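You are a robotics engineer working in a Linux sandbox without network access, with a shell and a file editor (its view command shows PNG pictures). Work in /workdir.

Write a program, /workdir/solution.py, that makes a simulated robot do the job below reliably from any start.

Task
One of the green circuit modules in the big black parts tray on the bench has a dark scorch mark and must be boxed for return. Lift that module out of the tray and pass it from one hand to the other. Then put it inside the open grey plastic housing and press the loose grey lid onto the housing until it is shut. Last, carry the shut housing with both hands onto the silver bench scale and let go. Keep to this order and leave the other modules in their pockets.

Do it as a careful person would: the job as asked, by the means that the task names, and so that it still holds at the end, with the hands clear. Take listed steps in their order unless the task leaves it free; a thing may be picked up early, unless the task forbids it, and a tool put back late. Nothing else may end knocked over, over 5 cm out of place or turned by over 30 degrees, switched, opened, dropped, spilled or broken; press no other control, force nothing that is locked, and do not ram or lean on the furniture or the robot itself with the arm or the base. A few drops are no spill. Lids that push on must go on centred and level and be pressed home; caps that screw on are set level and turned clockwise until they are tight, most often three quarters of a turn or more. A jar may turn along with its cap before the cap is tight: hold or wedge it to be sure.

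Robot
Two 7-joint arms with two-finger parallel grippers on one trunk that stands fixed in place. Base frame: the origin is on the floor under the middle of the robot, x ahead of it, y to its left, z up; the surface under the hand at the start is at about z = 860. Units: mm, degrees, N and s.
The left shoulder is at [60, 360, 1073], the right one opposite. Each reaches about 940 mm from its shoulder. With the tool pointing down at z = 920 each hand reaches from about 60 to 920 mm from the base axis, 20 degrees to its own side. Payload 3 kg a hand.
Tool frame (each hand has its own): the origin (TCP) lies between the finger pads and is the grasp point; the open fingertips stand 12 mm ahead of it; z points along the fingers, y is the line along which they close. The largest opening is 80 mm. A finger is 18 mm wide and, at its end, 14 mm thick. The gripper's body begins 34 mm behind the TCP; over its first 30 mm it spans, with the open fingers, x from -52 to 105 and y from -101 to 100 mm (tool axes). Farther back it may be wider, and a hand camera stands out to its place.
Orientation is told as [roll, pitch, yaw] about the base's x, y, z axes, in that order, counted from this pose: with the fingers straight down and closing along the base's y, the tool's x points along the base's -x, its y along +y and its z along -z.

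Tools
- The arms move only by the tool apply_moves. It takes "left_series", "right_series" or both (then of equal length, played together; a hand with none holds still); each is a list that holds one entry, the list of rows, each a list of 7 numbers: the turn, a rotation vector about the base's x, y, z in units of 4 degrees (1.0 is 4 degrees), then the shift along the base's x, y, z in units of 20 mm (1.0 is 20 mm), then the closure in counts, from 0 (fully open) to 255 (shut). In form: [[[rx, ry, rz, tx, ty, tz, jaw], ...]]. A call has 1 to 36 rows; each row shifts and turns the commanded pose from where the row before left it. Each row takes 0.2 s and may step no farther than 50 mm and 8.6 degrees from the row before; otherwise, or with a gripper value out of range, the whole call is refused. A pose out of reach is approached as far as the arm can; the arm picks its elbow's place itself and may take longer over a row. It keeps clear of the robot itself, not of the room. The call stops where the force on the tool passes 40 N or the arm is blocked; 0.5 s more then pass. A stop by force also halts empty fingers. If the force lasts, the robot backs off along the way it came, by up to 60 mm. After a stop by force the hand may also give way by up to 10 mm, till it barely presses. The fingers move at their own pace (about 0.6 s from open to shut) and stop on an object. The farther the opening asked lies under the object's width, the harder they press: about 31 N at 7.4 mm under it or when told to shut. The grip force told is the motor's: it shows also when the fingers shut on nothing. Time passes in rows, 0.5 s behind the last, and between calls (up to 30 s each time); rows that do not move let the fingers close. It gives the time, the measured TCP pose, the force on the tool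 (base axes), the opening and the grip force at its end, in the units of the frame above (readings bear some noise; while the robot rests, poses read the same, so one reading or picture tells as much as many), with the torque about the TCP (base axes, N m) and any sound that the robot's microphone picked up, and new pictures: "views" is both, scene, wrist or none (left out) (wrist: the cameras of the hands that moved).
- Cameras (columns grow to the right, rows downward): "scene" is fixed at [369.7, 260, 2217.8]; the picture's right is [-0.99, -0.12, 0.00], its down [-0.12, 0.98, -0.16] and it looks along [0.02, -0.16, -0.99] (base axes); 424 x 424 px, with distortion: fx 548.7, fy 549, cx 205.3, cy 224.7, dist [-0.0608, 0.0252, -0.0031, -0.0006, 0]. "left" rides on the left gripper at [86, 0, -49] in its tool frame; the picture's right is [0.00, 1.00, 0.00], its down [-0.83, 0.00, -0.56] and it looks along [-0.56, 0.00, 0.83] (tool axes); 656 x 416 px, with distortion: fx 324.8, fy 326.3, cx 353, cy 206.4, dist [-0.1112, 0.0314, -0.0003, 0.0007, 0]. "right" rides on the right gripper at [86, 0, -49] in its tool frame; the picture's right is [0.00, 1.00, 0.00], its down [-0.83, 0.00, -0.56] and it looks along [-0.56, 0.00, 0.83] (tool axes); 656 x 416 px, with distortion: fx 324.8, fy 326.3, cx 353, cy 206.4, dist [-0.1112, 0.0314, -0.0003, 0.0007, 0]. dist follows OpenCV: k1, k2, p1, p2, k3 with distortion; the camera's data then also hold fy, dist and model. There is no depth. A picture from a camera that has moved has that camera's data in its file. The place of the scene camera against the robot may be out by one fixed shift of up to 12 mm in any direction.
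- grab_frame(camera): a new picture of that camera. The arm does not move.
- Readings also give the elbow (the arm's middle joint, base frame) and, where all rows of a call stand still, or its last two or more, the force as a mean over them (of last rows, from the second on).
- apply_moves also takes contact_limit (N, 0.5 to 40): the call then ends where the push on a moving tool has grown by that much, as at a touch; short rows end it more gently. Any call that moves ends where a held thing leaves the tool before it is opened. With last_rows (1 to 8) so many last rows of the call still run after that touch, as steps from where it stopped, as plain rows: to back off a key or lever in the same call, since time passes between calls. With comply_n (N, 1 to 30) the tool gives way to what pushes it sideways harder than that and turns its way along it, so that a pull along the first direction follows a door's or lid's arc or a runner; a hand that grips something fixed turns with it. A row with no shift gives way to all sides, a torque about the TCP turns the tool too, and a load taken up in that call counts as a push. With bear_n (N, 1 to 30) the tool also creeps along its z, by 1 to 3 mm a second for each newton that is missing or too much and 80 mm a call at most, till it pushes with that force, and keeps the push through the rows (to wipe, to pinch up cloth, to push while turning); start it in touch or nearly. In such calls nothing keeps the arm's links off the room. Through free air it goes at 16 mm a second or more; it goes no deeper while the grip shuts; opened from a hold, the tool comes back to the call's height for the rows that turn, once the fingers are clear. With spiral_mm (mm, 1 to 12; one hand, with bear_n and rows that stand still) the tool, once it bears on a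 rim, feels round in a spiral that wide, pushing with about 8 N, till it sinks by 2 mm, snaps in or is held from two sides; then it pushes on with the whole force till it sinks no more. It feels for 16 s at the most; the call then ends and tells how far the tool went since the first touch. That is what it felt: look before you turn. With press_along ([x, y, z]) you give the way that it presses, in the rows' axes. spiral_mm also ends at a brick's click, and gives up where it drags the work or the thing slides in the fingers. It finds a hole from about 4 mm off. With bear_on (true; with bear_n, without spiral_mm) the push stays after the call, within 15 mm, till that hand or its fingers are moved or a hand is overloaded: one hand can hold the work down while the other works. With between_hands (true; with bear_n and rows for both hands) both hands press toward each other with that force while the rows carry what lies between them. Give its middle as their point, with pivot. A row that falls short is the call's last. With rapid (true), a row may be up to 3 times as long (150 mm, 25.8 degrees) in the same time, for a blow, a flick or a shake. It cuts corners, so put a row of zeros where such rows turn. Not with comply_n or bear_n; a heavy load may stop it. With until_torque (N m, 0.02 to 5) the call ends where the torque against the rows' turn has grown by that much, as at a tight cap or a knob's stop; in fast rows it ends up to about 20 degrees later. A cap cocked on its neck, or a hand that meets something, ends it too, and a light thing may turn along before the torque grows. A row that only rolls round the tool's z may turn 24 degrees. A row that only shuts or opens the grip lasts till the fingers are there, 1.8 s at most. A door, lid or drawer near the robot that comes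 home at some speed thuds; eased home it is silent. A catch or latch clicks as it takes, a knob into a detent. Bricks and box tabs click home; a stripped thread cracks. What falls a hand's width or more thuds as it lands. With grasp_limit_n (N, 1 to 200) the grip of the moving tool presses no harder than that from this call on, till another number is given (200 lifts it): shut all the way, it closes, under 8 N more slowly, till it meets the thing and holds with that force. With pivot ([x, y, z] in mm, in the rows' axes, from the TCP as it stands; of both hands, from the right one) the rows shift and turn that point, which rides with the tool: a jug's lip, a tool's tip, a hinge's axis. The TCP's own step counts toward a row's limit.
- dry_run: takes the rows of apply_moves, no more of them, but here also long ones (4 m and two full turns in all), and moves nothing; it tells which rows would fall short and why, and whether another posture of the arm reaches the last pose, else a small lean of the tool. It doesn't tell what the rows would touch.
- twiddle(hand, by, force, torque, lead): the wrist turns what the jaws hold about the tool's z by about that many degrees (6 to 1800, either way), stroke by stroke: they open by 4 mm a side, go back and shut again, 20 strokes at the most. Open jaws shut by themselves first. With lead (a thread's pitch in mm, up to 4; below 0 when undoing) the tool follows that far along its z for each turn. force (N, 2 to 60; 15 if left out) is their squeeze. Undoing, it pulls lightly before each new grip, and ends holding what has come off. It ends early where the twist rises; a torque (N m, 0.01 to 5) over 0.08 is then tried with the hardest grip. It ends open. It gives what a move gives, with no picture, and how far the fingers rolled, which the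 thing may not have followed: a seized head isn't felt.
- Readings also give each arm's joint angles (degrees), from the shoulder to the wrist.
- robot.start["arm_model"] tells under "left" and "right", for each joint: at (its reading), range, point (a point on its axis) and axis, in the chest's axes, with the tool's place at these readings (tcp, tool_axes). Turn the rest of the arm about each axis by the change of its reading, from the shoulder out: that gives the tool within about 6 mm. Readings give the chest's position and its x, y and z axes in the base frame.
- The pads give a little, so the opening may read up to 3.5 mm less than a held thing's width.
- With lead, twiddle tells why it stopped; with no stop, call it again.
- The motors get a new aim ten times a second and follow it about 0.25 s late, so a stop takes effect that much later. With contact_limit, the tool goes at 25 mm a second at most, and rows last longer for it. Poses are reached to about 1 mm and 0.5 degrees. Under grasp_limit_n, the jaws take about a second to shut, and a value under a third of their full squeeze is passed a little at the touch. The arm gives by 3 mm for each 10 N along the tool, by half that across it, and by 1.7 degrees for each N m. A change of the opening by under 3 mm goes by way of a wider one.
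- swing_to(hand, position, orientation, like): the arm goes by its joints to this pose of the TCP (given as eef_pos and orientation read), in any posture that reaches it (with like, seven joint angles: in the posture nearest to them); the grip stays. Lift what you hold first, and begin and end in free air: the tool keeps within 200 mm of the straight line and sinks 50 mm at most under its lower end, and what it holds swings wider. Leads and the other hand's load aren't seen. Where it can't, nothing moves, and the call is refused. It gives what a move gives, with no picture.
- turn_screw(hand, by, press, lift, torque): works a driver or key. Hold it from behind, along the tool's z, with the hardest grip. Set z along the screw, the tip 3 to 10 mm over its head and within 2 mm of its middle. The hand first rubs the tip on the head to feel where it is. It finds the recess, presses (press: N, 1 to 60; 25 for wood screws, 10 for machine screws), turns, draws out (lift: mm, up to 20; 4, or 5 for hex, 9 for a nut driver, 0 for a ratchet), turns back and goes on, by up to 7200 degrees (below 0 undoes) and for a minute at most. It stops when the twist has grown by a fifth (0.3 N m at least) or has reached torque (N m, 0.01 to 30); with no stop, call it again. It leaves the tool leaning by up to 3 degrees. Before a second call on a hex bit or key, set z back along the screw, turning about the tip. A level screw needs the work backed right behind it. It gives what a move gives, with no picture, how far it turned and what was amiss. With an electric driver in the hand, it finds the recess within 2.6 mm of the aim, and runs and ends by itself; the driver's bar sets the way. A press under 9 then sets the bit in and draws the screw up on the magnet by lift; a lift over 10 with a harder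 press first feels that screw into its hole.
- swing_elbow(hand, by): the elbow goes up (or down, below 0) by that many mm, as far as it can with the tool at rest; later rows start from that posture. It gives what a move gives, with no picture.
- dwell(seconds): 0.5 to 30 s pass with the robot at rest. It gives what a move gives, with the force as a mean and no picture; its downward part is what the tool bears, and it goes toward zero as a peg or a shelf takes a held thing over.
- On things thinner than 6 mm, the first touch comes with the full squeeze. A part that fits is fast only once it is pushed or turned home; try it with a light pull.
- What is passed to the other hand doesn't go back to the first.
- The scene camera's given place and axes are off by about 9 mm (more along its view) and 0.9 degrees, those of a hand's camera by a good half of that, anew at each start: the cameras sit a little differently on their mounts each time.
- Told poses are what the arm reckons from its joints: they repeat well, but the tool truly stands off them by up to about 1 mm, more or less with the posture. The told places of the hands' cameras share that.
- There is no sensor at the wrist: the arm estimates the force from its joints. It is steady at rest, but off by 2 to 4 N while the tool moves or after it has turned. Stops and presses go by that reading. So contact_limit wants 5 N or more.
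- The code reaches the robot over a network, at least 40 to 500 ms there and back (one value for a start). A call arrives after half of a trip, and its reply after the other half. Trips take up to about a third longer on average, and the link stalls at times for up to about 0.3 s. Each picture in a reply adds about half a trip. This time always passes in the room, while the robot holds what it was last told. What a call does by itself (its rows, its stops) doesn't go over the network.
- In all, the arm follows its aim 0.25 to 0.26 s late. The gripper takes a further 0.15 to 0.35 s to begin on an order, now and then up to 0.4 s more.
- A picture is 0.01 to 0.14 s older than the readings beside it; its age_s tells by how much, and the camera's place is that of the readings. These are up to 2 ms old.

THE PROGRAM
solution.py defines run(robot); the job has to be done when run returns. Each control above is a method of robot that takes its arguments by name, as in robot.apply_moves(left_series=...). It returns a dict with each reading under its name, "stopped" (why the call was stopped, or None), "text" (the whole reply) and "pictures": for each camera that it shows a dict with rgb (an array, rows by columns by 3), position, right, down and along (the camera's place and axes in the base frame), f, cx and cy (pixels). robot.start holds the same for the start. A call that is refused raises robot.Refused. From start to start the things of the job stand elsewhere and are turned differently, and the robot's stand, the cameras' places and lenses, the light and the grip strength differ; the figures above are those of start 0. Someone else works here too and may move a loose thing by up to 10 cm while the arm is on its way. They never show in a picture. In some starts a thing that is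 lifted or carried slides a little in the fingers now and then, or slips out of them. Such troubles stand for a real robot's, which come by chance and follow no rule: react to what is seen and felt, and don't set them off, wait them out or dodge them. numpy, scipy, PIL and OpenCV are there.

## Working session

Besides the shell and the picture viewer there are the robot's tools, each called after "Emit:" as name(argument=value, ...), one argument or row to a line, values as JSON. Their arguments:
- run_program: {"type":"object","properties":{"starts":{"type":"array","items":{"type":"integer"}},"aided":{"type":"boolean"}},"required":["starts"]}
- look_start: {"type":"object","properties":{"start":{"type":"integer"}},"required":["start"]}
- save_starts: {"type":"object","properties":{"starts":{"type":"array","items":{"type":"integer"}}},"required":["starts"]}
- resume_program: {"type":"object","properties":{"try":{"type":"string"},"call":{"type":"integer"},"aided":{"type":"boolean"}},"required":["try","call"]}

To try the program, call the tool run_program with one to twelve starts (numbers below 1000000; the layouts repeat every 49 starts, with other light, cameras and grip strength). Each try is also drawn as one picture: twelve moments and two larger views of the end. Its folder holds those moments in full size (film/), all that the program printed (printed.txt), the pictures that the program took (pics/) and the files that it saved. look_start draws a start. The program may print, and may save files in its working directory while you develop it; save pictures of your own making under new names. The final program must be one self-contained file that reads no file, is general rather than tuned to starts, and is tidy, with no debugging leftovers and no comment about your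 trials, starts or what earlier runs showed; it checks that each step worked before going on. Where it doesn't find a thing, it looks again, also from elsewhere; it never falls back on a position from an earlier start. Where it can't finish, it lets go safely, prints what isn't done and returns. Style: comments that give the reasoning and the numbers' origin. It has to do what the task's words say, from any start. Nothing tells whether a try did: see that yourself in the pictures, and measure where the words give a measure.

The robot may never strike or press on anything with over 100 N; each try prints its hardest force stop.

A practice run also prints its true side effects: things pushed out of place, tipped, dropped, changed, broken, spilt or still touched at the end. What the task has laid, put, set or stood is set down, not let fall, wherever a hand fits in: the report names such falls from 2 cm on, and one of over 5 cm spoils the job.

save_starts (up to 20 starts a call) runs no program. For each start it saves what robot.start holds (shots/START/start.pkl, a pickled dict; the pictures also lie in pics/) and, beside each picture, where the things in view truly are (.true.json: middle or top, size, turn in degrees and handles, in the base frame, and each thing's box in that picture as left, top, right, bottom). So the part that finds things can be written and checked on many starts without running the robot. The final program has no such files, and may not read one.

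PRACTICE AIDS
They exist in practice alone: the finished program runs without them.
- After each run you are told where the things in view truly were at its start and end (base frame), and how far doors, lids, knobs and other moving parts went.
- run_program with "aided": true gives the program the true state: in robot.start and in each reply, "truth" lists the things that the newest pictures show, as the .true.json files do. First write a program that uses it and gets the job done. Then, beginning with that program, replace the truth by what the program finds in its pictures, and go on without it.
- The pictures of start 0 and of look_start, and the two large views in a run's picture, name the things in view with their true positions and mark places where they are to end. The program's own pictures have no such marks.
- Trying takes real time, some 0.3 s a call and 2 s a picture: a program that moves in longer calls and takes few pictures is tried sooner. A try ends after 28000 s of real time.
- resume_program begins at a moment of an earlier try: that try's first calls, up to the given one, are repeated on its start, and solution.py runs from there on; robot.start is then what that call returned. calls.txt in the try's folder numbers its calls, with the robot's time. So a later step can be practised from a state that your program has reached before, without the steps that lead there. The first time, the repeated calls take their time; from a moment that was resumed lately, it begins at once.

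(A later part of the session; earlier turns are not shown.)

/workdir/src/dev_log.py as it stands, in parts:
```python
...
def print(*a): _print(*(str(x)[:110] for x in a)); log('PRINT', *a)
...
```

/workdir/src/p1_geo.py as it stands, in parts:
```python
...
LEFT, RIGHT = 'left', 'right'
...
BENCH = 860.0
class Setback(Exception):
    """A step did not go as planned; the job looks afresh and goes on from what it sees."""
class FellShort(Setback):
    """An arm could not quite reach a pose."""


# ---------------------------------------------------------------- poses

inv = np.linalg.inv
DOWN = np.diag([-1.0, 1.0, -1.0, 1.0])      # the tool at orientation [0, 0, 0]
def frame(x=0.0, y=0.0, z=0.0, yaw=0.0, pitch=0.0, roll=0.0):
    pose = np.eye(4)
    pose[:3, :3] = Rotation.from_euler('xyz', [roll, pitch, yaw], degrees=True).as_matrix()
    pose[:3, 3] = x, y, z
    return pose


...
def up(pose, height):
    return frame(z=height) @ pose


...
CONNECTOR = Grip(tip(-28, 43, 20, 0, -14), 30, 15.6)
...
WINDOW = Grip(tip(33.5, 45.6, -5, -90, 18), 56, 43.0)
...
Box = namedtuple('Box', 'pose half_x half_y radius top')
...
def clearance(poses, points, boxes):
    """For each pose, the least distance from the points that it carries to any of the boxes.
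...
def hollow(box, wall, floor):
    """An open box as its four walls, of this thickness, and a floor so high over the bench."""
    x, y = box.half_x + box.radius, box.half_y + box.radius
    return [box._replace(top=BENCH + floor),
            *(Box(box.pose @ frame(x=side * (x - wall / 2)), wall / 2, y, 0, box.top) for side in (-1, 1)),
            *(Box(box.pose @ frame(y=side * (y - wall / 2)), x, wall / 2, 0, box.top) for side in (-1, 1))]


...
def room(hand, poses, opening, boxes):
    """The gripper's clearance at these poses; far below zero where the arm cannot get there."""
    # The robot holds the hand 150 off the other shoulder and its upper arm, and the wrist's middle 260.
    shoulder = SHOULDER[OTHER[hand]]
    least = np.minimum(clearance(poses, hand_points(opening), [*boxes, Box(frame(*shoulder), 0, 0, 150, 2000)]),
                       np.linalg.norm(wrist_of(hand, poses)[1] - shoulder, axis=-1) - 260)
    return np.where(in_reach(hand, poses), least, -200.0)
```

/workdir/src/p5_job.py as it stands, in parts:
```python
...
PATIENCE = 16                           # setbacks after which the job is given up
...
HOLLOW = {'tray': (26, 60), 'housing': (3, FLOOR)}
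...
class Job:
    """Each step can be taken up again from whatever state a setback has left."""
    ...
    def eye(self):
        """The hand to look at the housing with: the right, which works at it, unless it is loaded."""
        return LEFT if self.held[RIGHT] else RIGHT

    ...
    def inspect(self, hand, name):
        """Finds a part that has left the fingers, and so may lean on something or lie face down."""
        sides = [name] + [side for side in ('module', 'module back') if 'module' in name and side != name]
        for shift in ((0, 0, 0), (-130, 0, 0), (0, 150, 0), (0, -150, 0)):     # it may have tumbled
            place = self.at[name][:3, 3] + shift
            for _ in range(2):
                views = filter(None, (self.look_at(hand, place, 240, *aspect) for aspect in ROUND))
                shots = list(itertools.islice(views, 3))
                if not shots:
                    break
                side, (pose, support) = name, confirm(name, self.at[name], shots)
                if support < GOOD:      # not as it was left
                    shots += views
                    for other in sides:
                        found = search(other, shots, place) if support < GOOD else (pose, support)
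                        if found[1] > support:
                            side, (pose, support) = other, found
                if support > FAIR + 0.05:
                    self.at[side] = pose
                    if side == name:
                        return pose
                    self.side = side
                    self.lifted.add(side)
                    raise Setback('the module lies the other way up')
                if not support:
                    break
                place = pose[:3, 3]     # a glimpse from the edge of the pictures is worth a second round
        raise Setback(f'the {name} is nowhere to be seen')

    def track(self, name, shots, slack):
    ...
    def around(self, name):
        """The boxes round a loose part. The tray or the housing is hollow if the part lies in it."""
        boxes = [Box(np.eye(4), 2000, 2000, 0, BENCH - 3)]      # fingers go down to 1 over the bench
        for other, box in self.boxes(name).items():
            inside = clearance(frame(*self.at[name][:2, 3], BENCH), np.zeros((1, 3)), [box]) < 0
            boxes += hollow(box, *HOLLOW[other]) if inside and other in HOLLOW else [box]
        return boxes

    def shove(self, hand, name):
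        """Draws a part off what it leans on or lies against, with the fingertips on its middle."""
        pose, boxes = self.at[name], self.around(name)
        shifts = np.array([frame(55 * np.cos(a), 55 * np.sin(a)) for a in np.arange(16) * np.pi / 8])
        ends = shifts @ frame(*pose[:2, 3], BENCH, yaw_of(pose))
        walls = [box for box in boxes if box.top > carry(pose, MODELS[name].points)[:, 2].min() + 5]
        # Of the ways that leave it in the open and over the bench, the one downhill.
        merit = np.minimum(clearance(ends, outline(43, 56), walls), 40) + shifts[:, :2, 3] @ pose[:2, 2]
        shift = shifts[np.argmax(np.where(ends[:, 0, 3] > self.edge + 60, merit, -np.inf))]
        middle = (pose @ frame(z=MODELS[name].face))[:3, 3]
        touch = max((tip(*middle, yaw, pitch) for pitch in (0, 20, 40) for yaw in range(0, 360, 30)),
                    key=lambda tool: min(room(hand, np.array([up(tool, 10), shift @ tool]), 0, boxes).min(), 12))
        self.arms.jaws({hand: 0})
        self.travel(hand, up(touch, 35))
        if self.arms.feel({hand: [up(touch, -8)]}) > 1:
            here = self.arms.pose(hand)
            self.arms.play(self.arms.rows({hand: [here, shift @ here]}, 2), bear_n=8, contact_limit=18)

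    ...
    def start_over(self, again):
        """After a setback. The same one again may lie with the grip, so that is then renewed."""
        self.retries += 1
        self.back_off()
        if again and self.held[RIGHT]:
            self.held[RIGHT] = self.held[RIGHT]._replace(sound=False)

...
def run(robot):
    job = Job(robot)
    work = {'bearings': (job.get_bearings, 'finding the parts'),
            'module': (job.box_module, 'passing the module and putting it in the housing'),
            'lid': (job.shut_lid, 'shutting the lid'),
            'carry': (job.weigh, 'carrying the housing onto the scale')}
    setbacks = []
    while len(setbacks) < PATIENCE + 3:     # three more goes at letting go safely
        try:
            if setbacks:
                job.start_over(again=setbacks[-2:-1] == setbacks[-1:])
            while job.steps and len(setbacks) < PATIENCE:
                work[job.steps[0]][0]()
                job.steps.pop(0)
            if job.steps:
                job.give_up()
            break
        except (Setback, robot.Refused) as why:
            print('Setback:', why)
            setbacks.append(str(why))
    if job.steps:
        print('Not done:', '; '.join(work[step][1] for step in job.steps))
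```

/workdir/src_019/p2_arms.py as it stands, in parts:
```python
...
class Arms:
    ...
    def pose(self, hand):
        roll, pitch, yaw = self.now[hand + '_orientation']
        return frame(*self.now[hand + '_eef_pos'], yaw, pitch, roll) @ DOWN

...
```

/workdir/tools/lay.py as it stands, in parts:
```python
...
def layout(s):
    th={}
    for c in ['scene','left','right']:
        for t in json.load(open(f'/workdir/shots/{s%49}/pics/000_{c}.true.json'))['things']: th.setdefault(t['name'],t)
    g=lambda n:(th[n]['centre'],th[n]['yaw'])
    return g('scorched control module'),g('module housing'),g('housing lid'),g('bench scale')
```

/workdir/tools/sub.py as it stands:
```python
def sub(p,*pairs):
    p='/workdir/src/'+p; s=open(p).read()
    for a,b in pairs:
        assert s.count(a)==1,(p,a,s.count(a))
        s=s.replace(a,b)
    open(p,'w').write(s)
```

View /workdir/runs/025_start197/film.png

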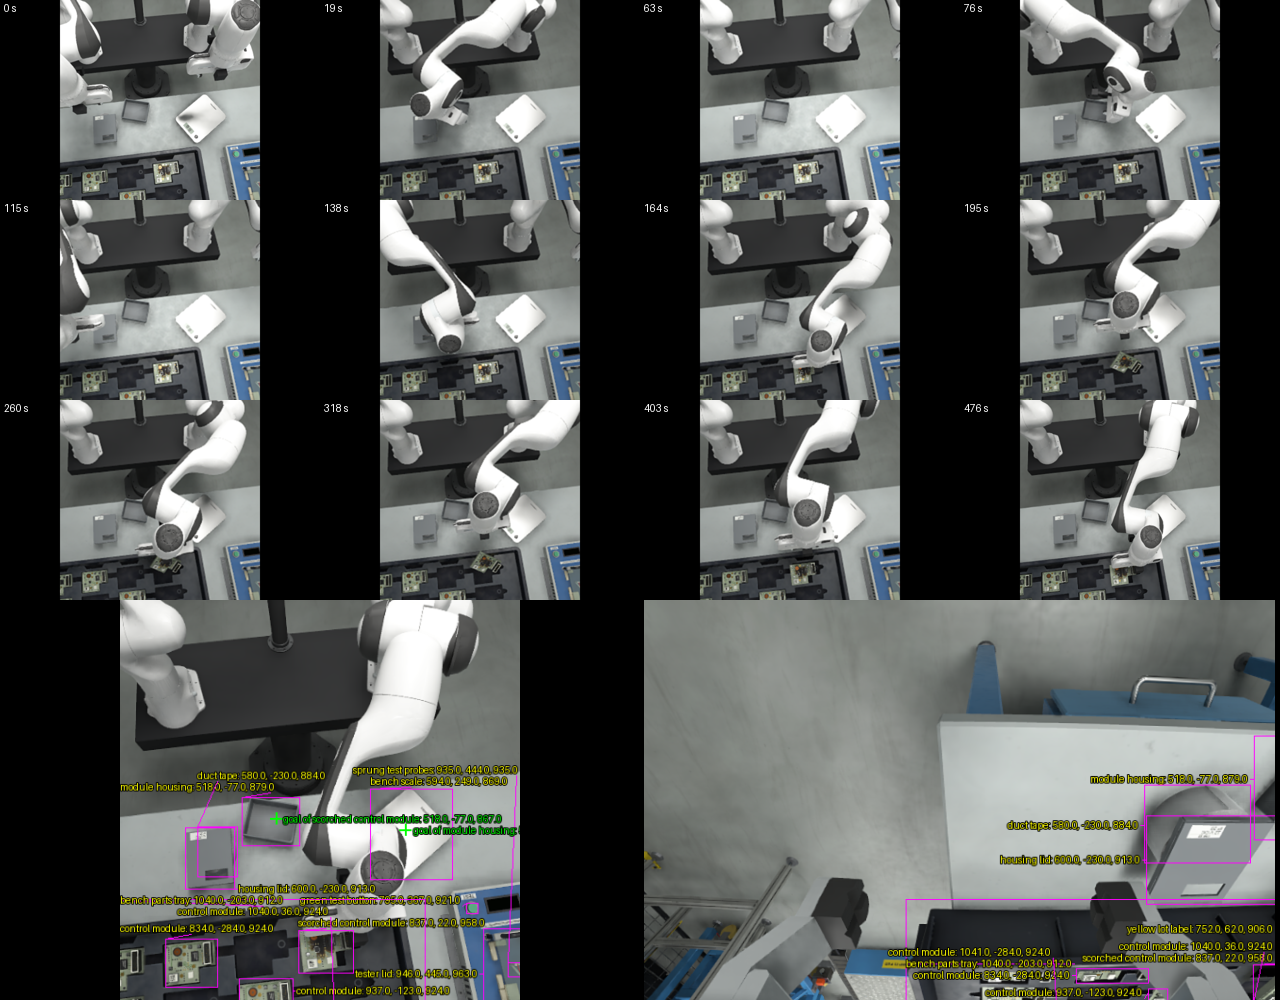

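```bash
cd /workdir; cat tools/mkresume.py src/dev_resume.py src/dev_stop.py src/dev_drop.py src/dev_mode.py build.sh; ls runs/024_start195/state*; python3 tools/mkresume.py 024_start195 199 && ./build.sh dev_log.py dev_resume.py dev_stop.py
```

```text
"""mkresume.py RUN CALL [key=value...]: src/dev_resume.py restores the Job as it was at that call"""
import sys,os,base64; sys.path.insert(0,'/workdir/tools')
from vis import *
run,n=sys.argv[1],int(sys.argv[2]); f=f'/workdir/runs/{run}/state{n:03d}.pkl'
if os.path.exists(f): S=pickle.load(open(f,'rb'))
else:
    from lay import layout
    A=[(c,m) for c,m in meta(run) if int(c[1:])<=n]; m=A[-1][1]; (mo,_),(h,hy),(l,ly),(sc,sy)=layout(int(run.split('start')[1])%49)
    S={'st':{'at':m['at'],'edge':l[0]-150,'steps':['module','lid','carry'],'lifted':{'module'}},'jaw':{h:round(255*(1-m['now'][h+'_gripper_width']/80)) for h in HANDS},'sound':None,'held':{h:None for h in HANDS},
       'fixed':{'tray':(frame(mo[0]-94+300,mo[1]+165-400,860),285,385,15,965),'tester':(frame(l[0]+157-18+150,l[1]+560-7+130,860),150,130,0,933),'stand':(frame(l[0],l[1],860,ly),0,20,58,908)},
       'cams':{h:[(x['mount'],x['cast']) for c,x in A if x['hand']==h][-1] for h in HANDS}}
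if S['st']['steps'][0]=='bearings': S['st']['steps']=S['st']['steps'][1:]
for a in sys.argv[3:]: k,v=a.split('='); S['st'][k]=eval(v)
open('/workdir/src/dev_resume.py','w').write(f'''
def _restore(a, r, t):
    import base64; S = pickle.loads(base64.b64decode({base64.b64encode(pickle.dumps(S))!r})); j = a[0]
    j.__dict__.update(S['st']); j.fixed = {{k: Box(*b) for k, b in S['fixed'].items()}}; j.arms.jaw = S['jaw']; j.arms.sound = S['sound']; _P.n = {n}
    j.held = {{h: x and Hold(x[0], globals()[x[1]] if isinstance(x[1], str) else Grip(*x[1]), x[2]) for h, x in S['held'].items()}}
    for h, c in j.cameras.items(): c.mount, c.cast = S['cams'][h]
_hook(Job, '__init__', _restore)
''')

def _restore(a, r, t):
    import base64; S = pickle.loads(base64.b64decode(b'gASV9AcAAAAAAAB9lCiMAnN0lH2UKIwCYXSUfZQojAdob3VzaW5nlIwWbnVtcHkuX2NvcmUubXVsdGlhcnJheZSMDF9yZWNvbnN0cnVjdJSTlIwFbnVtcHmUjAduZGFycmF5lJOUSwCFlEMBYpSHlFKUKEsBSwRLBIaUaAmMBWR0eXBllJOUjAJmOJSJiIeUUpQoSwOMATyUTk5OSv////9K/////0sAdJRiiUOAmo+fXKGo7r/nlgMqrlXSv11XtFKfzFy/U1EBPmowgEBj/QxGtFXSPzTy7WKjqO6/B/uGDi7cRL9FT08t8x5TwM2Nh5qtmli/5xes2Uk+Ur+EPdBV/P/vP/F22dFI4YpAAAAAAAAAAAAAAAAAAAAAAAAAAAAAAAAAAAAAAAAA8D+UdJRijANsaWSUaAhoC0sAhZRoDYeUUpQoSwFLBEsEhpRoFYlDgDUud7Z/omy/KL3xGuT/7z8zCQfOvhFvP/cHZXViwoJAojwlvPH/779Sw3vFE5lsv7KkEoNwgVO/BfOQFq22bMC5Cz8010lTv52cLBxrGm+/pcxNbu//7z/YU7hFtK2MQAAAAAAAAAAAAAAAAAAAAAAAAAAAAAAAAAAAAAAAAPA/lHSUYowFc2NhbGWUaAhoC0sAhZRoDYeUUpQoSwFLBEsEhpRoFYlDgOCTI6dO0Oo/hEqHiAV34b892WsKQIdVP+isXhUvkYJAiHaW0wB34T+UpvRVKtDqP6wAhSmcmXe/5erFLxU4b0Dxheq8zL1gP22//LxptnY/aF0PYdv/7z9LUvZLN+GKQAAAAAAAAAAAAAAAAAAAAAAAAAAAAAAAAAAAAAAAAPA/lHSUYowGbW9kdWxllGgIaAtLAIWUaA2HlFKUKEsBSwRLBIaUaBWJQ4BQ5S032N/nP9eWKSy+TuU/AAAAAAAAAADs7k9fprOFQNeWKSy+TuW/UOUtN9jf5z8AAAAAAAAAAI4mvdYyFkJAAAAAAAAAAAAAAAAAAAAAAAAAAAAAAPA/AAAAAACYjEAAAAAAAAAAAAAAAAAAAAAAAAAAAAAAAAAAAAAAAADwP5R0lGJ1jARlZGdllEdAfCAAAAAAAIwFc3RlcHOUXZQojAZtb2R1bGWUjANsaWSUjAVjYXJyeZRljAZsaWZ0ZWSUj5QoaDKQdYwDamF3lH2UKIwEbGVmdJRLAIwFcmlnaHSUSwB1jAVzb3VuZJROjARoZWxklH2UKGg5Tmg6TnWMBWZpeGVklH2UKIwEdHJheZQoaAhoC0sAhZRoDYeUUpQoSwFLBEsEhpRoEowCZjiUiYiHlFKUKEsDaBZOTk5K/////0r/////SwB0lGKJQ4AAAAAAAADwPwAAAAAAAAAAAAAAAAAAAAAAAAAAAECQQAAAAAAAAAAAAAAAAAAA8D8AAAAAAAAAAAAAAAAAwGjAAAAAAAAAAAAAAAAAAAAAAAAAAAAAAPA/AAAAAADgikAAAAAAAAAAAAAAAAAAAAAAAAAAAAAAAAAAAAAAAADwP5R0lGJNHQFNgQFLD03FA3SUjAZ0ZXN0ZXKUKGgIaAtLAIWUaA2HlFKUKEsBSwRLBIaUaEeJQ4AAAAAAAADwPwAAAAAAAAAAAAAAAAAAA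AAAAAAAAMiLQAAAAAAAAAAAAAAAAAAA8D8AAAAAAAAAAAAAAAAAUHxAAAAAAAAAAAAAAAAAAAAAAAAAAAAAAPA/AAAAAADgikAAAAAAAAAAAAAAAAAAAAAAAAAAAAAAAAAAAAAAAADwP5R0lGJLlkuCSwBNpQN0lIwFc3RhbmSUKGgIaAtLAIWUaA2HlFKUKEsBSwRLBIaUaEeJQ4AAAAAAAACwPAAAAAAAAPA/AAAAAAAAAAAAAAAAAMCCQAAAAAAAAPC/AAAAAAAAsDwAAAAAAAAAgAAAAAAAwGzAAAAAAAAAAIAAAAAAAAAAAAAAAAAAAPA/AAAAAADgikAAAAAAAAAAAAAAAAAAAAAAAAAAAAAAAAAAAAAAAADwP5R0lGJLAEsUSzpNjAN0lHWMBGNhbXOUfZQoaDloCGgLSwCFlGgNh5RSlChLAUsESwSGlGgViUOA8KZMRPL/7z9vzTU0we5nv4H3+QZHf2E/d+q9H7zh/b8prLh8VRRoP1h+uFSs/+8/gPR2XnBGgb/CaAvcFkgAwE/bXzNrS2G/CtVombNJgT8EHW+bsP/vPyaOSCjrBAJAAAAAAAAAAAAAAAAAAAAAAAAAAAAAAAAAAAAAAAAA8D+UdJRiaAhoC0sAhZRoDYeUUpQoSwFLA4WUaBKMAmY0lImIh5RSlChLA2gWTk5OSv////9K/////0sAdJRiiUMMAAAuQwAAMUMAACtDlHSUYoaUaDpoCGgLSwCFlGgNh5RSlChLAUsESwSGlGgSjAJmOJSJiIeUUpQoSwNoFk5OTkr/////Sv////9LAHSUYolDgDrZ3Yfk/+8/rmlpVGyDcj/aXNEBY6xjvwdr5XeNTvY/iMf2lJWMcr9EnS2Q3P/vP0sjq8ZL3G2/j9jDwF/4FUCKT20dwIljP7cYYvAA820/DrAzBez/7z8ugZ9YP1YhwAAAAAAAAAAAAAAAAAAAAAAAAAAAAAAAAAAAAAAAAPA/lHSUYmgIaAtLAIWUaA2HlFKUKEsBSwOFlGgSjAJmNJSJiIeUUpQoSwNoFk5OTkr/////Sv////9LAHSUYolDDAAALkMAADNDAAAwQ5R0lGKGlHV1Lg==')); j = a[0]
    j.__dict__.update(S['st']); j.fixed = {k: Box(*b) for k, b in S['fixed'].items()}; j.arms.jaw = S['jaw']; j.arms.sound = S['sound']; _P.n = 86
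    j.held = {h: x and Hold(x[0], globals()[x[1]] if isinstance(x[1], str) else Grip(*x[1]), x[2]) for h, x in S['held'].items()}
    for h, c in j.cameras.items(): c.mount, c.cast = S['cams'][h]
_hook(Job, '__init__', _restore)

def _stop(job): log('REACHED pass_over'); _print('reached pass_over'); job.steps.clear(); job.steps.append('module'); raise SystemExit_
class SystemExit_(Exception): pass
_po = Job.pass_over
def _po2(job):
    if 'pass_over' in globals().get('_MODES', ()) and 'pass_over' not in _DONE: return _po(job)
    _stop(job)
Job.pass_over = _po2


def _drop(job, hand, goal, when):
    """Opens the jaws part way along a move."""
    A = job.arms; name, grip, _ = job.held[hand]
    A.move({hand: [job.raised(hand, A.pose(hand))]}, 25)
    P = A.pose(hand); rows = A.rows({hand: [P, job.raised(hand, goal)]}, 25)[hand]
    for i, r in enumerate(rows):
        P = P.copy(); P[:3, :3] = Rotation.from_rotvec(np.array(r[:3]) * 4, degrees=True).as_matrix() @ P[:3, :3]; P[:3, 3] += np.array(r[3:6]) * 20
        if when(P @ inv(grip.pose), i / len(rows)): break
    rows = rows[:i + 2]
    for r in rows[max(0, i - 2):]: r[6] = round(255 * (1 - min(grip.width + 8, 80) / 80))
    A.play({hand: rows + [[0] * 6 + [rows[-1][6]]] * 3})
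    A.jaws({hand: 0}); job.note_losses(); log('DROPPED', name, job.at[name][:3, 3])


_DONE = set()
def _inject(name, act):
    fn = getattr(Job, name)
    def wrapped(job, *a):
        if name not in _DONE and name in _MODES:
            _DONE.add(name); act(job, np.random.default_rng(int(abs(job.arms.robot.start['left_eef_pos'][0]) * 10) + _SEED)); raise Setback('injected drop')
        return fn(job, *a)
    setattr(Job, name, wrapped)
def _a(job, rng):
    x = job.along_tray()[0] + rng.uniform(*_RANGE)
    _drop(job, LEFT, frame(job.edge + 90, rng.uniform(-100, 120), BENCH + 85, -90) @ CONNECTOR.pose, lambda P, s: P[0, 3] < x)
def _b(job, rng):
    f = rng.uniform(0.2, 1.2); job.park(LEFT)
    _drop(job, RIGHT, up(job.at['housing'] @ SEAT @ NOTCH.pose, 80), lambda P, s: s > f)
def _c(job, rng):
    f = rng.uniform(0.1, 1.1)
    _drop(job, RIGHT, job.at['housing'] @ frame(0, -60, SHUT + 85) @ WINDOW.pose, lambda P, s: s > f)
_inject('pass_over', _a); _inject('put_module_in', _b); _inject('put_lid_on', _c)
_MODES, _RANGE, _SEED = ('pass_over',), (-15, 55), 0
#!/bin/bash
# build.sh [dev_*.py ...]: solution.py = the parts, plus the named hooks
cd /workdir/src; cat p1_geo.py p2_arms.py p3_sight.py p4_plan.py p5_job.py "$@" > ../solution.py; python3 -m py_compile ../solution.py && wc -l ../solution.py
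1811 ../solution.pyls: cannot access 'runs/024_start195/state*': No such file or directory
```

Emit:
resume_program(
  try="024_start195",
  call=199,
  aided=true,
)

```text
start 195: the program ran to its end; ended at 870 s after 68 calls; force stops 0; side effects: mod is still touched; picture: runs/026_start195/film.png
truly, at the start (base frame, mm): scorched control module middle [582.0, 170.0, 924.0], turned 0.0 degrees; module housing middle [357.0, 76.0, 879.0], turned 36.0 degrees; bench scale middle [390.0, 441.0, 869.0], turned 92.0 degrees; control module middle [582.0, -151.0, 924.0], turned 0.0 degrees; control module middle [685.0, 10.0, 924.0], turned 0.0 degrees; yellow lot label middle [500.0, 195.0, 906.0], turned -90.0 degrees; green test button middle [595.0, 417.0, 921.0], slid to -0.0 (shut 0.0, open 4.0); bench scale tare button middle [474.0, 498.0, 879.0], slid to -0.0 (shut 0.0, open 2.0); housing lid middle [400.0, -180.0, 913.0], turned -90.0 degrees; control module middle [789.0, -151.0, 924.0], turned 0.0 degrees; bench parts tray middle [788.0, -70.0, 912.0], turned 0.0 degrees; tester power switch middle [595.0, 575.0, 927.0], turned to 0.0 degrees (shut 0.0, open 90.0); control module middle [582.0, -310.0, 924.0], turned 0.0 degrees; duct tape middle [380.0, -180.0, 884.0], turned -90.0 degrees; control module middle [684.0, -310.0, 924.0], turned 0.0 degrees; tester lid middle [746.0, 495.0, 963.0], turned to 0.0 degrees (shut 0.0, open 100.0)
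truly, at the end (base frame, mm): scorched control module middle [379.0, 229.0, 900.0], turned 61.0 degrees; module housing middle [357.0, 74.0, 879.0], turned 36.0 degrees; bench scale middle [390.0, 441.0, 869.0], turned 92.0 degrees; yellow lot label middle [500.0, 195.0, 906.0], turned -90.0 degrees; bench scale tare button middle [474.0, 498.0, 879.0], slid to -0.0 (shut 0.0, open 2.0); control module middle [582.0, -310.0, 924.0], turned 0.0 degrees; green test button middle [595.0, 417.0, 921.0], slid to -0.0 (shut 0.0, open 4.0); housing lid middle [400.0, -180.0, 913.0], turned -90.0 degrees; control module middle [684.0, -310.0, 924.0], turned 0.0 degrees; duct tape middle [380.0, -180.0, 884.0], turned -90.0 degrees; control module middle [685.0, 10.0, 924.0], turned 0.0 degrees; control module middle [582.0, -151.0, 924.0], turned 0.0 degrees; tester power switch middle [595.0, 575.0, 927.0], turned to 0.0 degrees (shut 0.0, open 90.0)
truly, parts that move: green test button slides from 0 (shut) to 4 (open) mm: -0 at the start, -0 to -0 on the way, -0 at the end; bench scale tare button slides from 0 (shut) to 2 (open) mm: -0 at the start, -0 to -0 on the way, -0 at the end; tester power switch turns from 0 (shut) to 90 (open) degrees: 0 at the start, 0 to 0 on the way, 0 at the end; tester lid turns from 0 (shut) to 100 (open) degrees: 0 at the start, 0 to 0 on the way, 0 at the end; sprung test probes slides from 0 (shut) to 5 (open) mm: -0 at the start, -0 to -0 on the way, -0 at the end; right bench drawer slides from 0 (shut) to 220 (open) mm: 0 at the start, 0 to 0 on the way, 0 at the end
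Setback: there was no room to take hold of the module
reached pass_over
```

```bash
cd /workdir; python3 tools/ev.py '026_*'
```

```text
== 026_start195
205 confirm module q0.00 err [ -1.5 -27. 60.8] yaw -16.3 tilt 0.3/0
215 SEARCH module 8 Q0.56 e [-0.9 0.7 -2.8] yaw -0.6 tilt 1.3/0 cpu 99
218 t699 pick_module.pick.take_up.shove.feel 19 l [440, 264, 918] F[0, 0, 0] w0 STOP row 3 (left hand): touch
PRINT Setback: there was no room to take hold of the module
228 confirm module q0.00 err [ 1.3 15.7 1.5] yaw 0.2 tilt 3.5/0
238 SEARCH module 8 Q0.55 e [-1.2 0.2 -1.1] yaw -0.5 tilt 1.1/0 cpu 94
238 GRIP module [-15.6 43. 20.7] w 45.5 pitch 36 lean 36
260 GRIP module [-28. 43. 20.] w 15.6 pitch 14 lean 14
cpu 197.643559161
```

View /workdir/runs/026_start195/film.png

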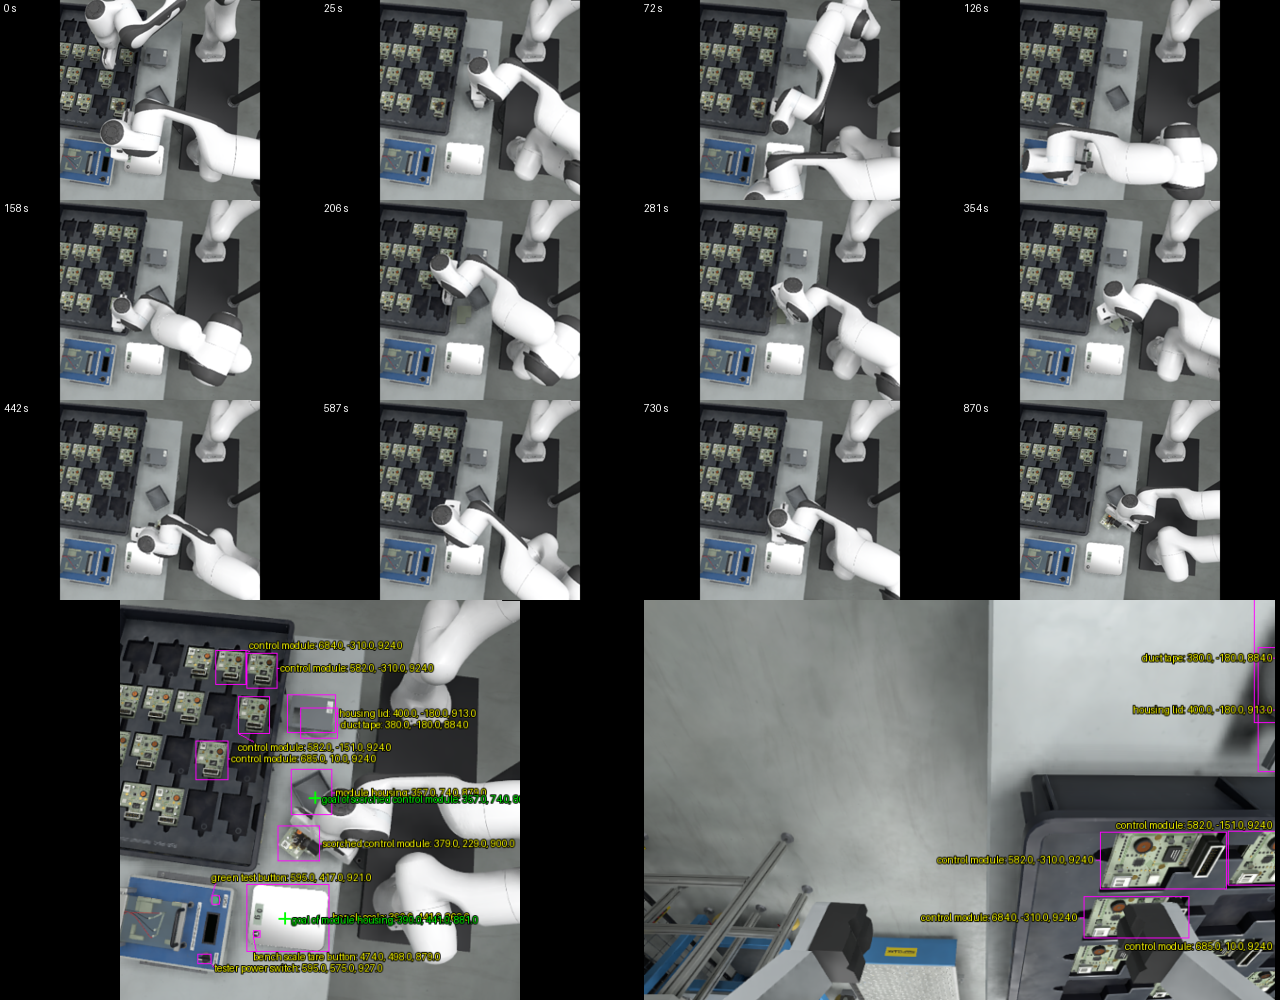

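```bash
cd /workdir; grep -n -E "^2(1[5-9]|2[0-2]) " runs/026_start195/log.txt | cut -c1-400; sed -n 1,120p src/dev_log.py
```

```text
17:215 PIC left box_module.pick_module.pick.take_up.inspect.look_at  
19:216 t690 box_module.pick_module.pick.take_up.shove.jaws 6 l [444, 267, 1075] F[3, -2, -3] w0.0 J[66, -40, -47, 143, -29, 70, -141]  
20:217 t698 box_module.pick_module.pick.take_up.shove.travel.move 36 l [440, 264, 918] F[-2, 2, 11] w0.0 J[33, -12, -20, 158, -8, 33, 20]  
21:218 t699 box_module.pick_module.pick.take_up.shove.feel 19 l [440, 264, 918] F[0, 0, 0] w0.0 J[33, -12, -20, 158, -8, 33, 20] STOP stopped in row 3 (left hand): the force on the tool changed by as much as was asked; the commanded pose now li 
22:219 t706 box_module.pick_module.pick.take_up.shove 28 l [386, 264, 887] F[4, 0, 10] w0.0 J[31, -14, -17, 167, -10, 27, 24]  
24:220 t709 start_over.back_off 10 l [383, 264, 999] F[0, -1, -3] w0.0 J[29, -34, -14, 162, -10, 52, 24] r [420, -500, 1229] F[0, 0, 3] w80.0 J[1, -33, -16, 126, -9, 86, -12]  
26:221 t711 box_module.pick_module.pick.take_up.inspect.look_at.jaws 6 l [383, 264, 999] F[-1, -2, -2] w80.0 J[29, -34, -14, 162, -10, 52, 24]  
27:222 t713 box_module.pick_module.pick.take_up.inspect.look_at.travel.park.move 3 r [420, -500, 1113] F[0, 0, 3] w80.0 J[0, -32, -18, 142, -10, 69, -12]  


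# ======================= development hooks =======================
import pickle, sys, time, traceback
np.set_printoptions(precision=1, suppress=True, linewidth=200)
_f = open('log.txt', 'w')
_print = print
def log(*a): _print(*a, file=_f, flush=True)
def print(*a): _print(*(str(x)[:110] for x in a)); log('PRINT', *a)
TRUE = {'module back': 'scorched control module', 'module': 'scorched control module', 'module side': 'scorched control module', 'housing': 'module housing', 'shut housing': 'module housing', 'lid': 'housing lid', 'scale': 'bench scale'}
_H = {'module back': -5, 'module': 15, 'module side': 15, 'housing': 19, 'shut housing': 19, 'lid': -5, 'scale': 9}
_P = None
def _where():
    out = []; f = sys._getframe(2)
    while f:
        n = f.f_code.co_name
        if f.f_code.co_filename == _where.__code__.co_filename and n not in ('run', 'play', 'shot', 'fly', 'wrapped') and n[0] not in '<_': out.append(n)
        f = f.f_back
    return '.'.join(out[::-1])
class _Proxy:
    def __init__(s, robot): s.r = robot; s.start = robot.start; s.Refused = robot.Refused; s.n = 0; s.truth = None; s.last = robot.start; s.seen = {}; s.all = {}
    def __getattr__(s, name):
        fn = getattr(s.r, name)
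        def call(**k):
            s.n += 1; r = fn(**k); w = _where()
            if name == 'grab_frame':
                s.truth = r.get('truth'); p = r['pictures'][k['camera']]
                cv2.imwrite(f'c{s.n:03d}.png', p['rgb'][:, :, ::-1])
                cam = _J.cameras[k['camera']]
                pickle.dump({'hand': k['camera'], 'where': w, 'truth': s.truth, 'cam': {a: b for a, b in p.items() if a != 'rgb'}, 'mount': cam.mount, 'cast': cam.cast, 'at': dict(_J.at),
                             'held': {h: (x.name, x.grip.pose) if x else None for h, x in _J.held.items()},
                             'now': {a: b for a, b in s.last.items() if a not in ('pictures', 'truth')}}, open(f'c{s.n:03d}.pkl', 'wb'))
                t = ''
                for x in s.truth or []:
                    if x['name'] in list(TRUE.values()) + ['duct tape']:
                        v = (x['centre'], x['yaw'], x['tilt']); s.all[x['name']] = x
                        if s.seen.get(x['name']) != v: t += f" | {x['name'].split()[-1]} {v}"
                        s.seen[x['name']] = v
                log(s.n, 'PIC', k['camera'], w, t, 'HEARD ' + r['text'][-80:] if 'heard' in r['text'] else '')
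            elif name == 'apply_moves':
                s.last = r; hs = [h for h in HANDS if h + '_series' in k]
                heard = r['text'].partition('heard:')[2].partition('\n')[0]
                log(s.n, f"t{r['time']:.0f}", w, len(k[hs[0] + '_series'][0]), *[f"{h[0]} {np.round(r[h + '_eef_pos']).astype(int).tolist()} F{np.round(r[h + '_contact_force']).astype(int).tolist()} w{r[h + '_gripper_width']} J{np.round(r[h + '_joint angles']).astype(int).tolist()}" for h in hs], ('STOP ' + str(r['stopped'])[:110]) if r['stopped'] else '', 'HEARD' + heard if heard else '')
            else: log(s.n, name, w, r['text'][:200])
            return r
        return call
def _err(name, P):
    x = _P.all.get(TRUE[name])
    if x is None: return f'at {P[:3, 3]} yaw {yaw_of(P):.1f} tilt {tilt_of(P):.1f}'
    d = level(P)[:3, :3].T @ ((P @ frame(z=_H[name]))[:3, 3] - x['centre']); a = wrap(yaw_of(P) - x['yaw'])
    if 'housing' in name: a = wrap(2 * a) / 2
    return f"err {d} yaw {a:.1f} tilt {tilt_of(P):.1f}/{x['tilt']}"
_Q = {}
_fit = fit
def fit(model, guess, shots, slack):
    r = _fit(model, guess, shots, slack); _Q[r[0][:3, 3].tobytes()] = r[1]
    f = sys._getframe(1).f_code.co_name
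    if f in ('track', 'pass_over', 'scale_is_under', 'check_housing'):
        name = [k for k, v in MODELS.items() if v is model][0]; log('   ', f, name, 'q%.2f' % r[1], _err(name, r[0]), 'moved', untwist(inv(guess) @ r[0]))
    return r
def _hook(cls, name, after):
    fn = getattr(cls, name)
    def wrapped(*a, **k):
        t = time.process_time(); r = fn(*a, **k); after(a, r, time.process_time() - t); return r
    setattr(cls, name, wrapped)
def _q(P): return 'q%.2f' % _Q.get(P[:3, 3].tobytes(), -1)
_hook(Job, 'spot', lambda a, r, t: log('    spot', a[1], len(r), *((_q(r[0]), _err(a[1], r[0])) if r else ()), 'cpu %.0f' % t))
_confirm = confirm
def confirm(name, guess, shots):
    r = _confirm(name, guess, shots)
    if sys._getframe(1).f_code.co_name == 'inspect': log('    confirm', name, 'q%.2f' % r[1], _err(name, r[0]))
    return r
_search = search
def search(name, shots, place):
    t = time.process_time(); r = _search(name, shots, place); log('    SEARCH', name, len(shots), 'Q%.2f' % r[1], _err(name, r[0]).replace('err', 'e'), 'cpu %.0f' % (time.process_time() - t)); return r
_grasp = Job.grasp
def _g(job, hand, name, grip, hover):
    if name in job.lifted: log('    GRIP', name, (grip.pose @ frame(z=12))[:3, 3], 'w', grip.width, 'pitch %.0f' % (180 - tilt_of(grip.pose)), 'lean %.0f' % (180 - tilt_of(job.at[name] @ grip.pose)))
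    return _grasp(job, hand, name, grip, hover)
Job.grasp = _g
_hook(Job, 'in_hand', lambda a, r, t: log('    in_hand', a[3], _q(r), _err(a[3], r), 'vs nominal', untwist(a[0].held[a[1]].grip.pose @ inv(a[0].arms.pose(a[1])) @ r)))
_hook(Job, 'press_lid', lambda a, r, t: log('    proud %.1f' % r))
_hook(Job, 'slide_needed', lambda a, r, t: log('    slide', None if r is None else (untwist(inv(r[1][0]) @ r[1][-1]), r[0].width), 'cpu %.0f' % t))
def _bear(a, r, t):
    j = a[0]; log('    mounts', *(untwist(c.mount) for c in j.cameras.values() if c.mount is not None))
    m, l = _P.all.get(TRUE['module']), _P.all.get(TRUE['lid']); f, _, e = j.along_tray(); T = j.fixed['tester']
    if m and l: log('    furniture err: edge %.0f front %.0f left %.0f tester %.0f %.0f' % (j.edge - l['centre'][0] + 150, f - m['centre'][0] + 94, e - m['centre'][1] - 160, T.pose[0, 3] - 150 - l['centre'][0] - 157, T.pose[1, 3] - 130 - l['centre'][1] - 560))
_hook(Job, 'get_bearings', _bear)
def _state(a, r, t):
    j = a[0]; names = {id(g): k for k, g in globals().items() if isinstance(g, Grip)}
    st = {k: v for k, v in j.__dict__.items() if k not in ('arms', 'cameras', 'fixed', 'held')}
    pickle.dump({'st': st, 'fixed': {k: tuple(b) for k, b in j.fixed.items()}, 'jaw': j.arms.jaw, 'sound': j.arms.sound,
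                 'held': {h: x and (x.name, names.get(id(x.grip), tuple(x.grip)), x.sound) for h, x in j.held.items()},
                 'cams': {h: (c.mount, c.cast) for h, c in j.cameras.items()}}, open(f'state{_P.n:03d}.pkl', 'wb')); log('STATE', _P.n)
_hook(Job, 'start_over', _state); _hook(Job, 'get_bearings', _state)
def _init(a, r, t):
    global _J; _J = a[0]
_hook(Job, '__init__', _init)
_run = run
def run(robot):
    global _P; _P = _Proxy(robot)
    try: _run(_P)
    except Exception as e:
        if type(e).__name__ != 'SystemExit_': log(traceback.format_exc()); _print(traceback.format_exc()[-700:])
    log('cpu', time.process_time())
```

```bash
cd /workdir; cat tools/lay.py | head -30; sed -n 1,60p tools/plansim.py; cat tools/sub.py
```

```text
import json,numpy as np
def layout(s):
    th={}
    for c in ['scene','left','right']:
        for t in json.load(open(f'/workdir/shots/{s%49}/pics/000_{c}.true.json'))['things']: th.setdefault(t['name'],t)
    g=lambda n:(th[n]['centre'],th[n]['yaw'])
    return g('scorched control module'),g('module housing'),g('housing lid'),g('bench scale')
import sys,time; sys.path.insert(0,'/workdir/tools')
exec(''.join(open(f'/workdir/src/{n}.py').read() for n in ('p1_geo','p2_arms','p3_sight','p4_plan','p5_job')))
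from lay import layout
class R: start={}
def sim(s,seed,tape=False,mover=None):
    rng=np.random.default_rng(seed*100+s)
    (m,_),(h,hy),(l,ly),(sc,sy)=layout(s)
    j=Job(R); j.edge=l[0]-150+rng.uniform(-2,2); j.steps=['module','lid','carry']
    j.at={'housing':frame(h[0],h[1],860,hy),'scale':frame(sc[0],sc[1],860,sy),'lid':frame(l[0],l[1],918,ly)}
    j.fixed={'tray':Box(frame(m[0]-97+300,m[1]+160+rng.uniform(0,19)-400,860),285,385,15,965),'tester':Box(frame(l[0]+157-18+150,l[1]+560-7+130,860),150,130,0,933),
      'stand':Box(frame(l[0],l[1],860,ly),0,20,58,908)}
    out=f'{s}:'; t=time.time()
    def room_():
        nonlocal out
        for _ in range(3):
            p=j.slide_needed()
            if not p: return
            d=untwist(inv(p[1][0])@p[1][-1]); out+=f' [{j.steps[0]} slide {np.linalg.norm(d[:3]):.0f}/{d[5]:.0f}]'
            j.at[j.case]=p[1][-1]@frame(*rng.normal(0,1,2),0,rng.normal(0,.7))
        raise Setback('3 slides')
    def shove(name):
        nonlocal out
        for _ in range(200):
            a,r=rng.uniform(0,2*np.pi),rng.uniform(50,100); P=frame(r*np.cos(a),r*np.sin(a))@j.at[name]@frame(yaw=rng.uniform(-15,15))
            pts=outline(*(SCALE[:2] if name=='scale' else HOUSING[:2]),5.)
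            if clearance(P,pts,j.boxes(name).values())>5 and carry(P,pts)[:,0].min()>j.edge+5: j.at[name]=P; out+=f' ({name} moved {r:.0f})'; return
    try:
        room_()
        if mover=='housing': shove('housing'); room_()
        j.steps.pop(0); room_()
        j.at['shut housing']=j.at['housing']@frame(*5+rng.normal(0,1.5,2),0,rng.normal(0,1)); j.steps.pop(0)
        if tape: j.fixed['stand']=Box(frame(l[0]-20,l[1],860),0,0,58,908)
        if mover=='scale': shove('scale')
        if mover=='shut': shove('shut housing')
        room_()
        H,S,b=j.at['shut housing'],j.at['scale'],j.boxes('shut housing')
        c=plan_carry(H,S,b,ENOUGH) or plan_carry(H,S,b,SCANT)
        if not c: raise Setback('NO CARRY')
        out+=f" leans {[round(180-tilt_of(c.grips[k])) for k in HANDS]} off {np.round((inv(S)@c.end)[:2,3])} room {carry_room(c.grips,H,b.values()):.0f}"
        ok=True
    except Setback as e: out+=' FAIL '+j.steps[0]+' '+str(e); ok=False
    return ok,out+f' t{time.time()-t:.0f}',j
if __name__=='__main__':
    seed=int(sys.argv[1]); tape='tape' in sys.argv; mover=([a for a in sys.argv[2:] if a in('housing','scale','shut')] or [None])[0]
    for s in range(49):
        ok,out,_=sim(s,seed,tape,mover)
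        if not ok or 'v' in sys.argv or 'carry slide' in out: print(out,flush=True)
def sub(p,*pairs):
    p='/workdir/src/'+p; s=open(p).read()
    for a,b in pairs:
        assert s.count(a)==1,(p,a,s.count(a))
        s=s.replace(a,b)
    open(p,'w').write(s)
```

```bash
cd /workdir; export OMP_NUM_THREADS=1; python3 - <<'E'
import sys; sys.path.insert(0,'tools')
from sub import sub
sub('p5_job.py',("for pitch in (0, 20, 40) for yaw in range(0, 360, 30))","for pitch in (0, 20, -20, 40) for yaw in range(0, 360, 30))"))
E
cat > tools/firstpick.py <<'E'
import sys; sys.path.insert(0,'/workdir/tools')
from plansim import *
for s in range(49):
    (m,_),(h,hy),(l,ly),(sc,sy)=layout(s)
    j=Job(R); j.edge=l[0]-150; j.steps=['module','lid','carry']
    j.at={'housing':frame(h[0],h[1],860,hy),'scale':frame(sc[0],sc[1],860,sy),'lid':frame(l[0],l[1],918,ly),'module':frame(m[0],m[1],909)}
    out=[]
    for d in (-4,0,4):
      j.fixed={'tray':Box(frame(m[0]-94+d+300,m[1]+160+d-400,860),285,385,15,965),'tester':Box(frame(l[0]+157-18+150,l[1]+560-7+130,860),150,130,0,933),'stand':Box(frame(l[0],l[1],860,ly),0,20,58,908)}
      for name,hand,g in (('module',LEFT,CONNECTOR),('lid',RIGHT,WINDOW)):
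        P=up(j.at[name],-1); way=np.array([P,P@frame(z=28)])
        out.append(round(room(hand,way@g.pose,g.opening,j.around(name)).min()))
    print(s,m[:2],l[:2],out, '<<<' if min(out)<=0 else '')
E
python3 tools/firstpick.py
```

```text
0 [684.0, 54.0] [450.0, -230.0] [7, 2, 7, 2, 7, 2] 
1 [834.0, 37.0] [600.0, -230.0] [7, 2, 7, 2, 7, 2] 
2 [684.0, 102.0] [450.0, -180.0] [7, 2, 7, 2, 7, 2] 
3 [681.0, 220.0] [400.0, -130.0] [7, 2, 7, 2, 7, 2] 
4 [689.0, 120.0] [500.0, -230.0] [7, 2, 7, 2, 7, 2] 
5 [734.0, 114.0] [500.0, -180.0] [7, 2, 7, 2, 7, 2] 
6 [734.0, 81.0] [500.0, -180.0] [7, 2, 7, 2, 7, 2] 
7 [684.0, 262.0] [450.0, -130.0] [7, 2, 7, 2, 7, 2] 
8 [769.0, 120.0] [500.0, -230.0] [7, 2, 7, 2, 7, 2] 
9 [724.0, 170.0] [450.0, -180.0] [7, 2, 7, 2, 7, 2] 
10 [653.0, 170.0] [450.0, -180.0] [7, 2, 7, 2, 7, 2] 
11 [727.0, 170.0] [450.0, -180.0] [7, 2, 7, 2, 7, 2] 
12 [684.0, 80.0] [450.0, -230.0] [7, 2, 7, 2, 7, 2] 
13 [684.0, 132.0] [450.0, -130.0] [7, 2, 7, 2, 7, 2] 
14 [634.0, 170.0] [450.0, -180.0] [7, 2, 7, 2, 7, 2] 
15 [640.0, 220.0] [450.0, -130.0] [7, 2, 7, 2, 7, 2] 
16 [633.0, 120.0] [450.0, -230.0] [7, 2, 7, 2, 7, 2] 
17 [626.0, 70.0] [450.0, -280.0] [7, 2, 7, 2, 7, 2] 
18 [684.0, 149.0] [450.0, -230.0] [7, 2, 7, 2, 7, 2] 
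19 [727.0, 120.0] [450.0, -230.0] [7, 2, 7, 2, 7, 2] 
20 [634.0, 137.0] [400.0, -130.0] [7, 2, 7, 2, 7, 2] 
21 [684.0, 110.0] [450.0, -180.0] [7, 2, 7, 2, 7, 2] 
22 [684.0, 53.0] [450.0, -230.0] [7, 2, 7, 2, 7, 2] 
23 [685.0, 220.0] [400.0, -130.0] [7, 2, 7, 2, 7, 2] 
24 [634.0, 139.0] [400.0, -130.0] [7, 2, 7, 2, 7, 2] 
25 [778.0, 220.0] [500.0, -130.0] [7, 2, 7, 2, 7, 2] 
26 [734.0, 52.0] [500.0, -230.0] [7, 2, 7, 2, 7, 2] 
27 [684.0, 208.0] [450.0, -180.0] [7, 2, 7, 2, 7, 2] 
28 [626.0, 120.0] [450.0, -230.0] [7, 2, 7, 2, 7, 2] 
29 [637.0, 120.0] [450.0, -230.0] [7, 2, 7, 2, 7, 2] 
30 [758.0, 120.0] [500.0, -230.0] [7, 2, 7, 2, 7, 2] 
31 [771.0, 170.0] [500.0, -180.0] [7, 2, 7, 2, 7, 2] 
32 [700.0, 170.0] [500.0, -180.0] [7, 2, 7, 2, 7, 2] 
33 [631.0, 220.0] [450.0, -130.0] [7, 2, 7, 2, 7, 2] 
34 [729.0, 170.0] [450.0, -180.0] [7, 2, 7, 2, 7, 2] 
35 [684.0, 162.0] [450.0, -130.0] [7, 2, 7, 2, 7, 2] 
36 [719.0, 170.0] [450.0, -180.0] [7, 2, 7, 2, 7, 2] 
37 [684.0, 145.0] [450.0, -130.0] [7, 2, 7, 2, 7, 2] 
38 [684.0, 95.0] [450.0, -180.0] [7, 2, 7, 2, 7, 2] 
39 [637.0, 220.0] [450.0, -130.0] [7, 2, 7, 2, 7, 2] 
40 [684.0, 262.0] [450.0, -130.0] [7, 2, 7, 2, 7, 2] 
41 [772.0, 220.0] [500.0, -130.0] [7, 2, 7, 2, 7, 2] 
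42 [656.0, 170.0] [450.0, -180.0] [7, 2, 7, 2, 7, 2] 
43 [734.0, 93.0] [500.0, -180.0] [7, 2, 7, 2, 7, 2] 
44 [734.0, 194.0] [500.0, -180.0] [7, 2, 7, 2, 7, 2] 
45 [663.0, 170.0] [400.0, -180.0] [7, 2, 7, 2, 7, 2] 
46 [643.0, 170.0] [450.0, -180.0] [7, 2, 7, 2, 7, 2] 
47 [664.0, 170.0] [400.0, -180.0] [7, 2, 7, 2, 7, 2] 
48 [582.0, 170.0] [400.0, -180.0] [7, 2, 7, 2, 7, 2] 
```

```bash
cd /workdir; export OMP_NUM_THREADS=1; python3 - <<'E'
import sys; sys.path.insert(0,'tools')
from sub import sub
sub('p5_job.py',('''        """The boxes round a loose part. The tray or the housing is hollow if the part lies in it."""
        boxes = [Box(np.eye(4), 2000, 2000, 0, BENCH - 3)]      # fingers go down to 1 over the bench
        for other, box in self.boxes(name).items():
            inside = clearance(frame(*self.at[name][:2, 3], BENCH), np.zeros((1, 3)), [box]) < 0
            boxes += hollow(box, *HOLLOW[other]) if inside and other in HOLLOW else [box]
        return boxes
''','''        """The boxes round a loose part. The tray or the housing is hollow if the part lies in it.

        Fingers go down to 1 over what the part lies on, so that is put 4 lower.
        """
        boxes = []
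        for other, box in dict(self.boxes(name), bench=Box(np.eye(4), 2000, 2000, 0, BENCH)).items():
            if clearance(frame(*self.at[name][:2, 3], BENCH - 1), np.zeros((1, 3)), [box]) > 0:
                boxes.append(box)
            else:
                boxes += hollow(box, *HOLLOW[other]) if other in HOLLOW else [box._replace(top=box.top - 4)]
        return boxes
'''),
('''                place = pose[:3, 3]     # a glimpse from the edge of the pictures is worth a second round
        raise Setback(f'the {name} is nowhere to be seen')
''','''                place = pose[:3, 3]     # a glimpse from the edge of the pictures is worth a second round
        raise Lost(f'the {name} is nowhere to be seen')
'''),
('''    setbacks = []
    while len(setbacks) < PATIENCE + 3:     # three more goes at letting go safely
        try:
            if setbacks:
                job.start_over(again=setbacks[-2:-1] == setbacks[-1:])
            while job.steps and len(setbacks) < PATIENCE:
''','''    setbacks, patience = [], PATIENCE
    while patience > -3:        # three more goes at letting go safely
        try:
            if setbacks:
                job.start_over(again=setbacks[-2:-1] == setbacks[-1:])
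            while job.steps and patience > 0:
'''),
('''            setbacks.append(str(why))
''','''            setbacks.append(str(why))
            patience -= min(PATIENCE // 3, patience) if isinstance(why, Lost) else 1
'''))
sub('p1_geo.py',('''    """An arm could not quite reach a pose."""
''','''    """An arm could not quite reach a pose."""


class Lost(Setback):
    """A part that fell was searched for in vain. That takes many minutes, so it is not repeated often."""
'''))
E
python3 tools/firstpick.py | awk '{$2="";$3="";$4="";$5="";$1=""; print}' | sort | uniq -c
# has the other person ever moved the lid or the module before it was taken?
for d in runs/01[4789]_* runs/024_*; do awk -v d=$d '/shut_lid.pick.take_up.grasp.shut_on/{exit} /PIC/{ if (match($0,/lid \(\[[^]]*\], [-0-9.]*, [0-9]*\)/)) {v=substr($0,RSTART,RLENGTH); n++; if(n>1) print d, v}}' $d/log.txt; done | head
```

```text
     49      [7, 10, 7, 10, 7, 10]
```

```bash
cd /workdir; ./build.sh dev_log.py
```

```text
1806 ../solution.py
```

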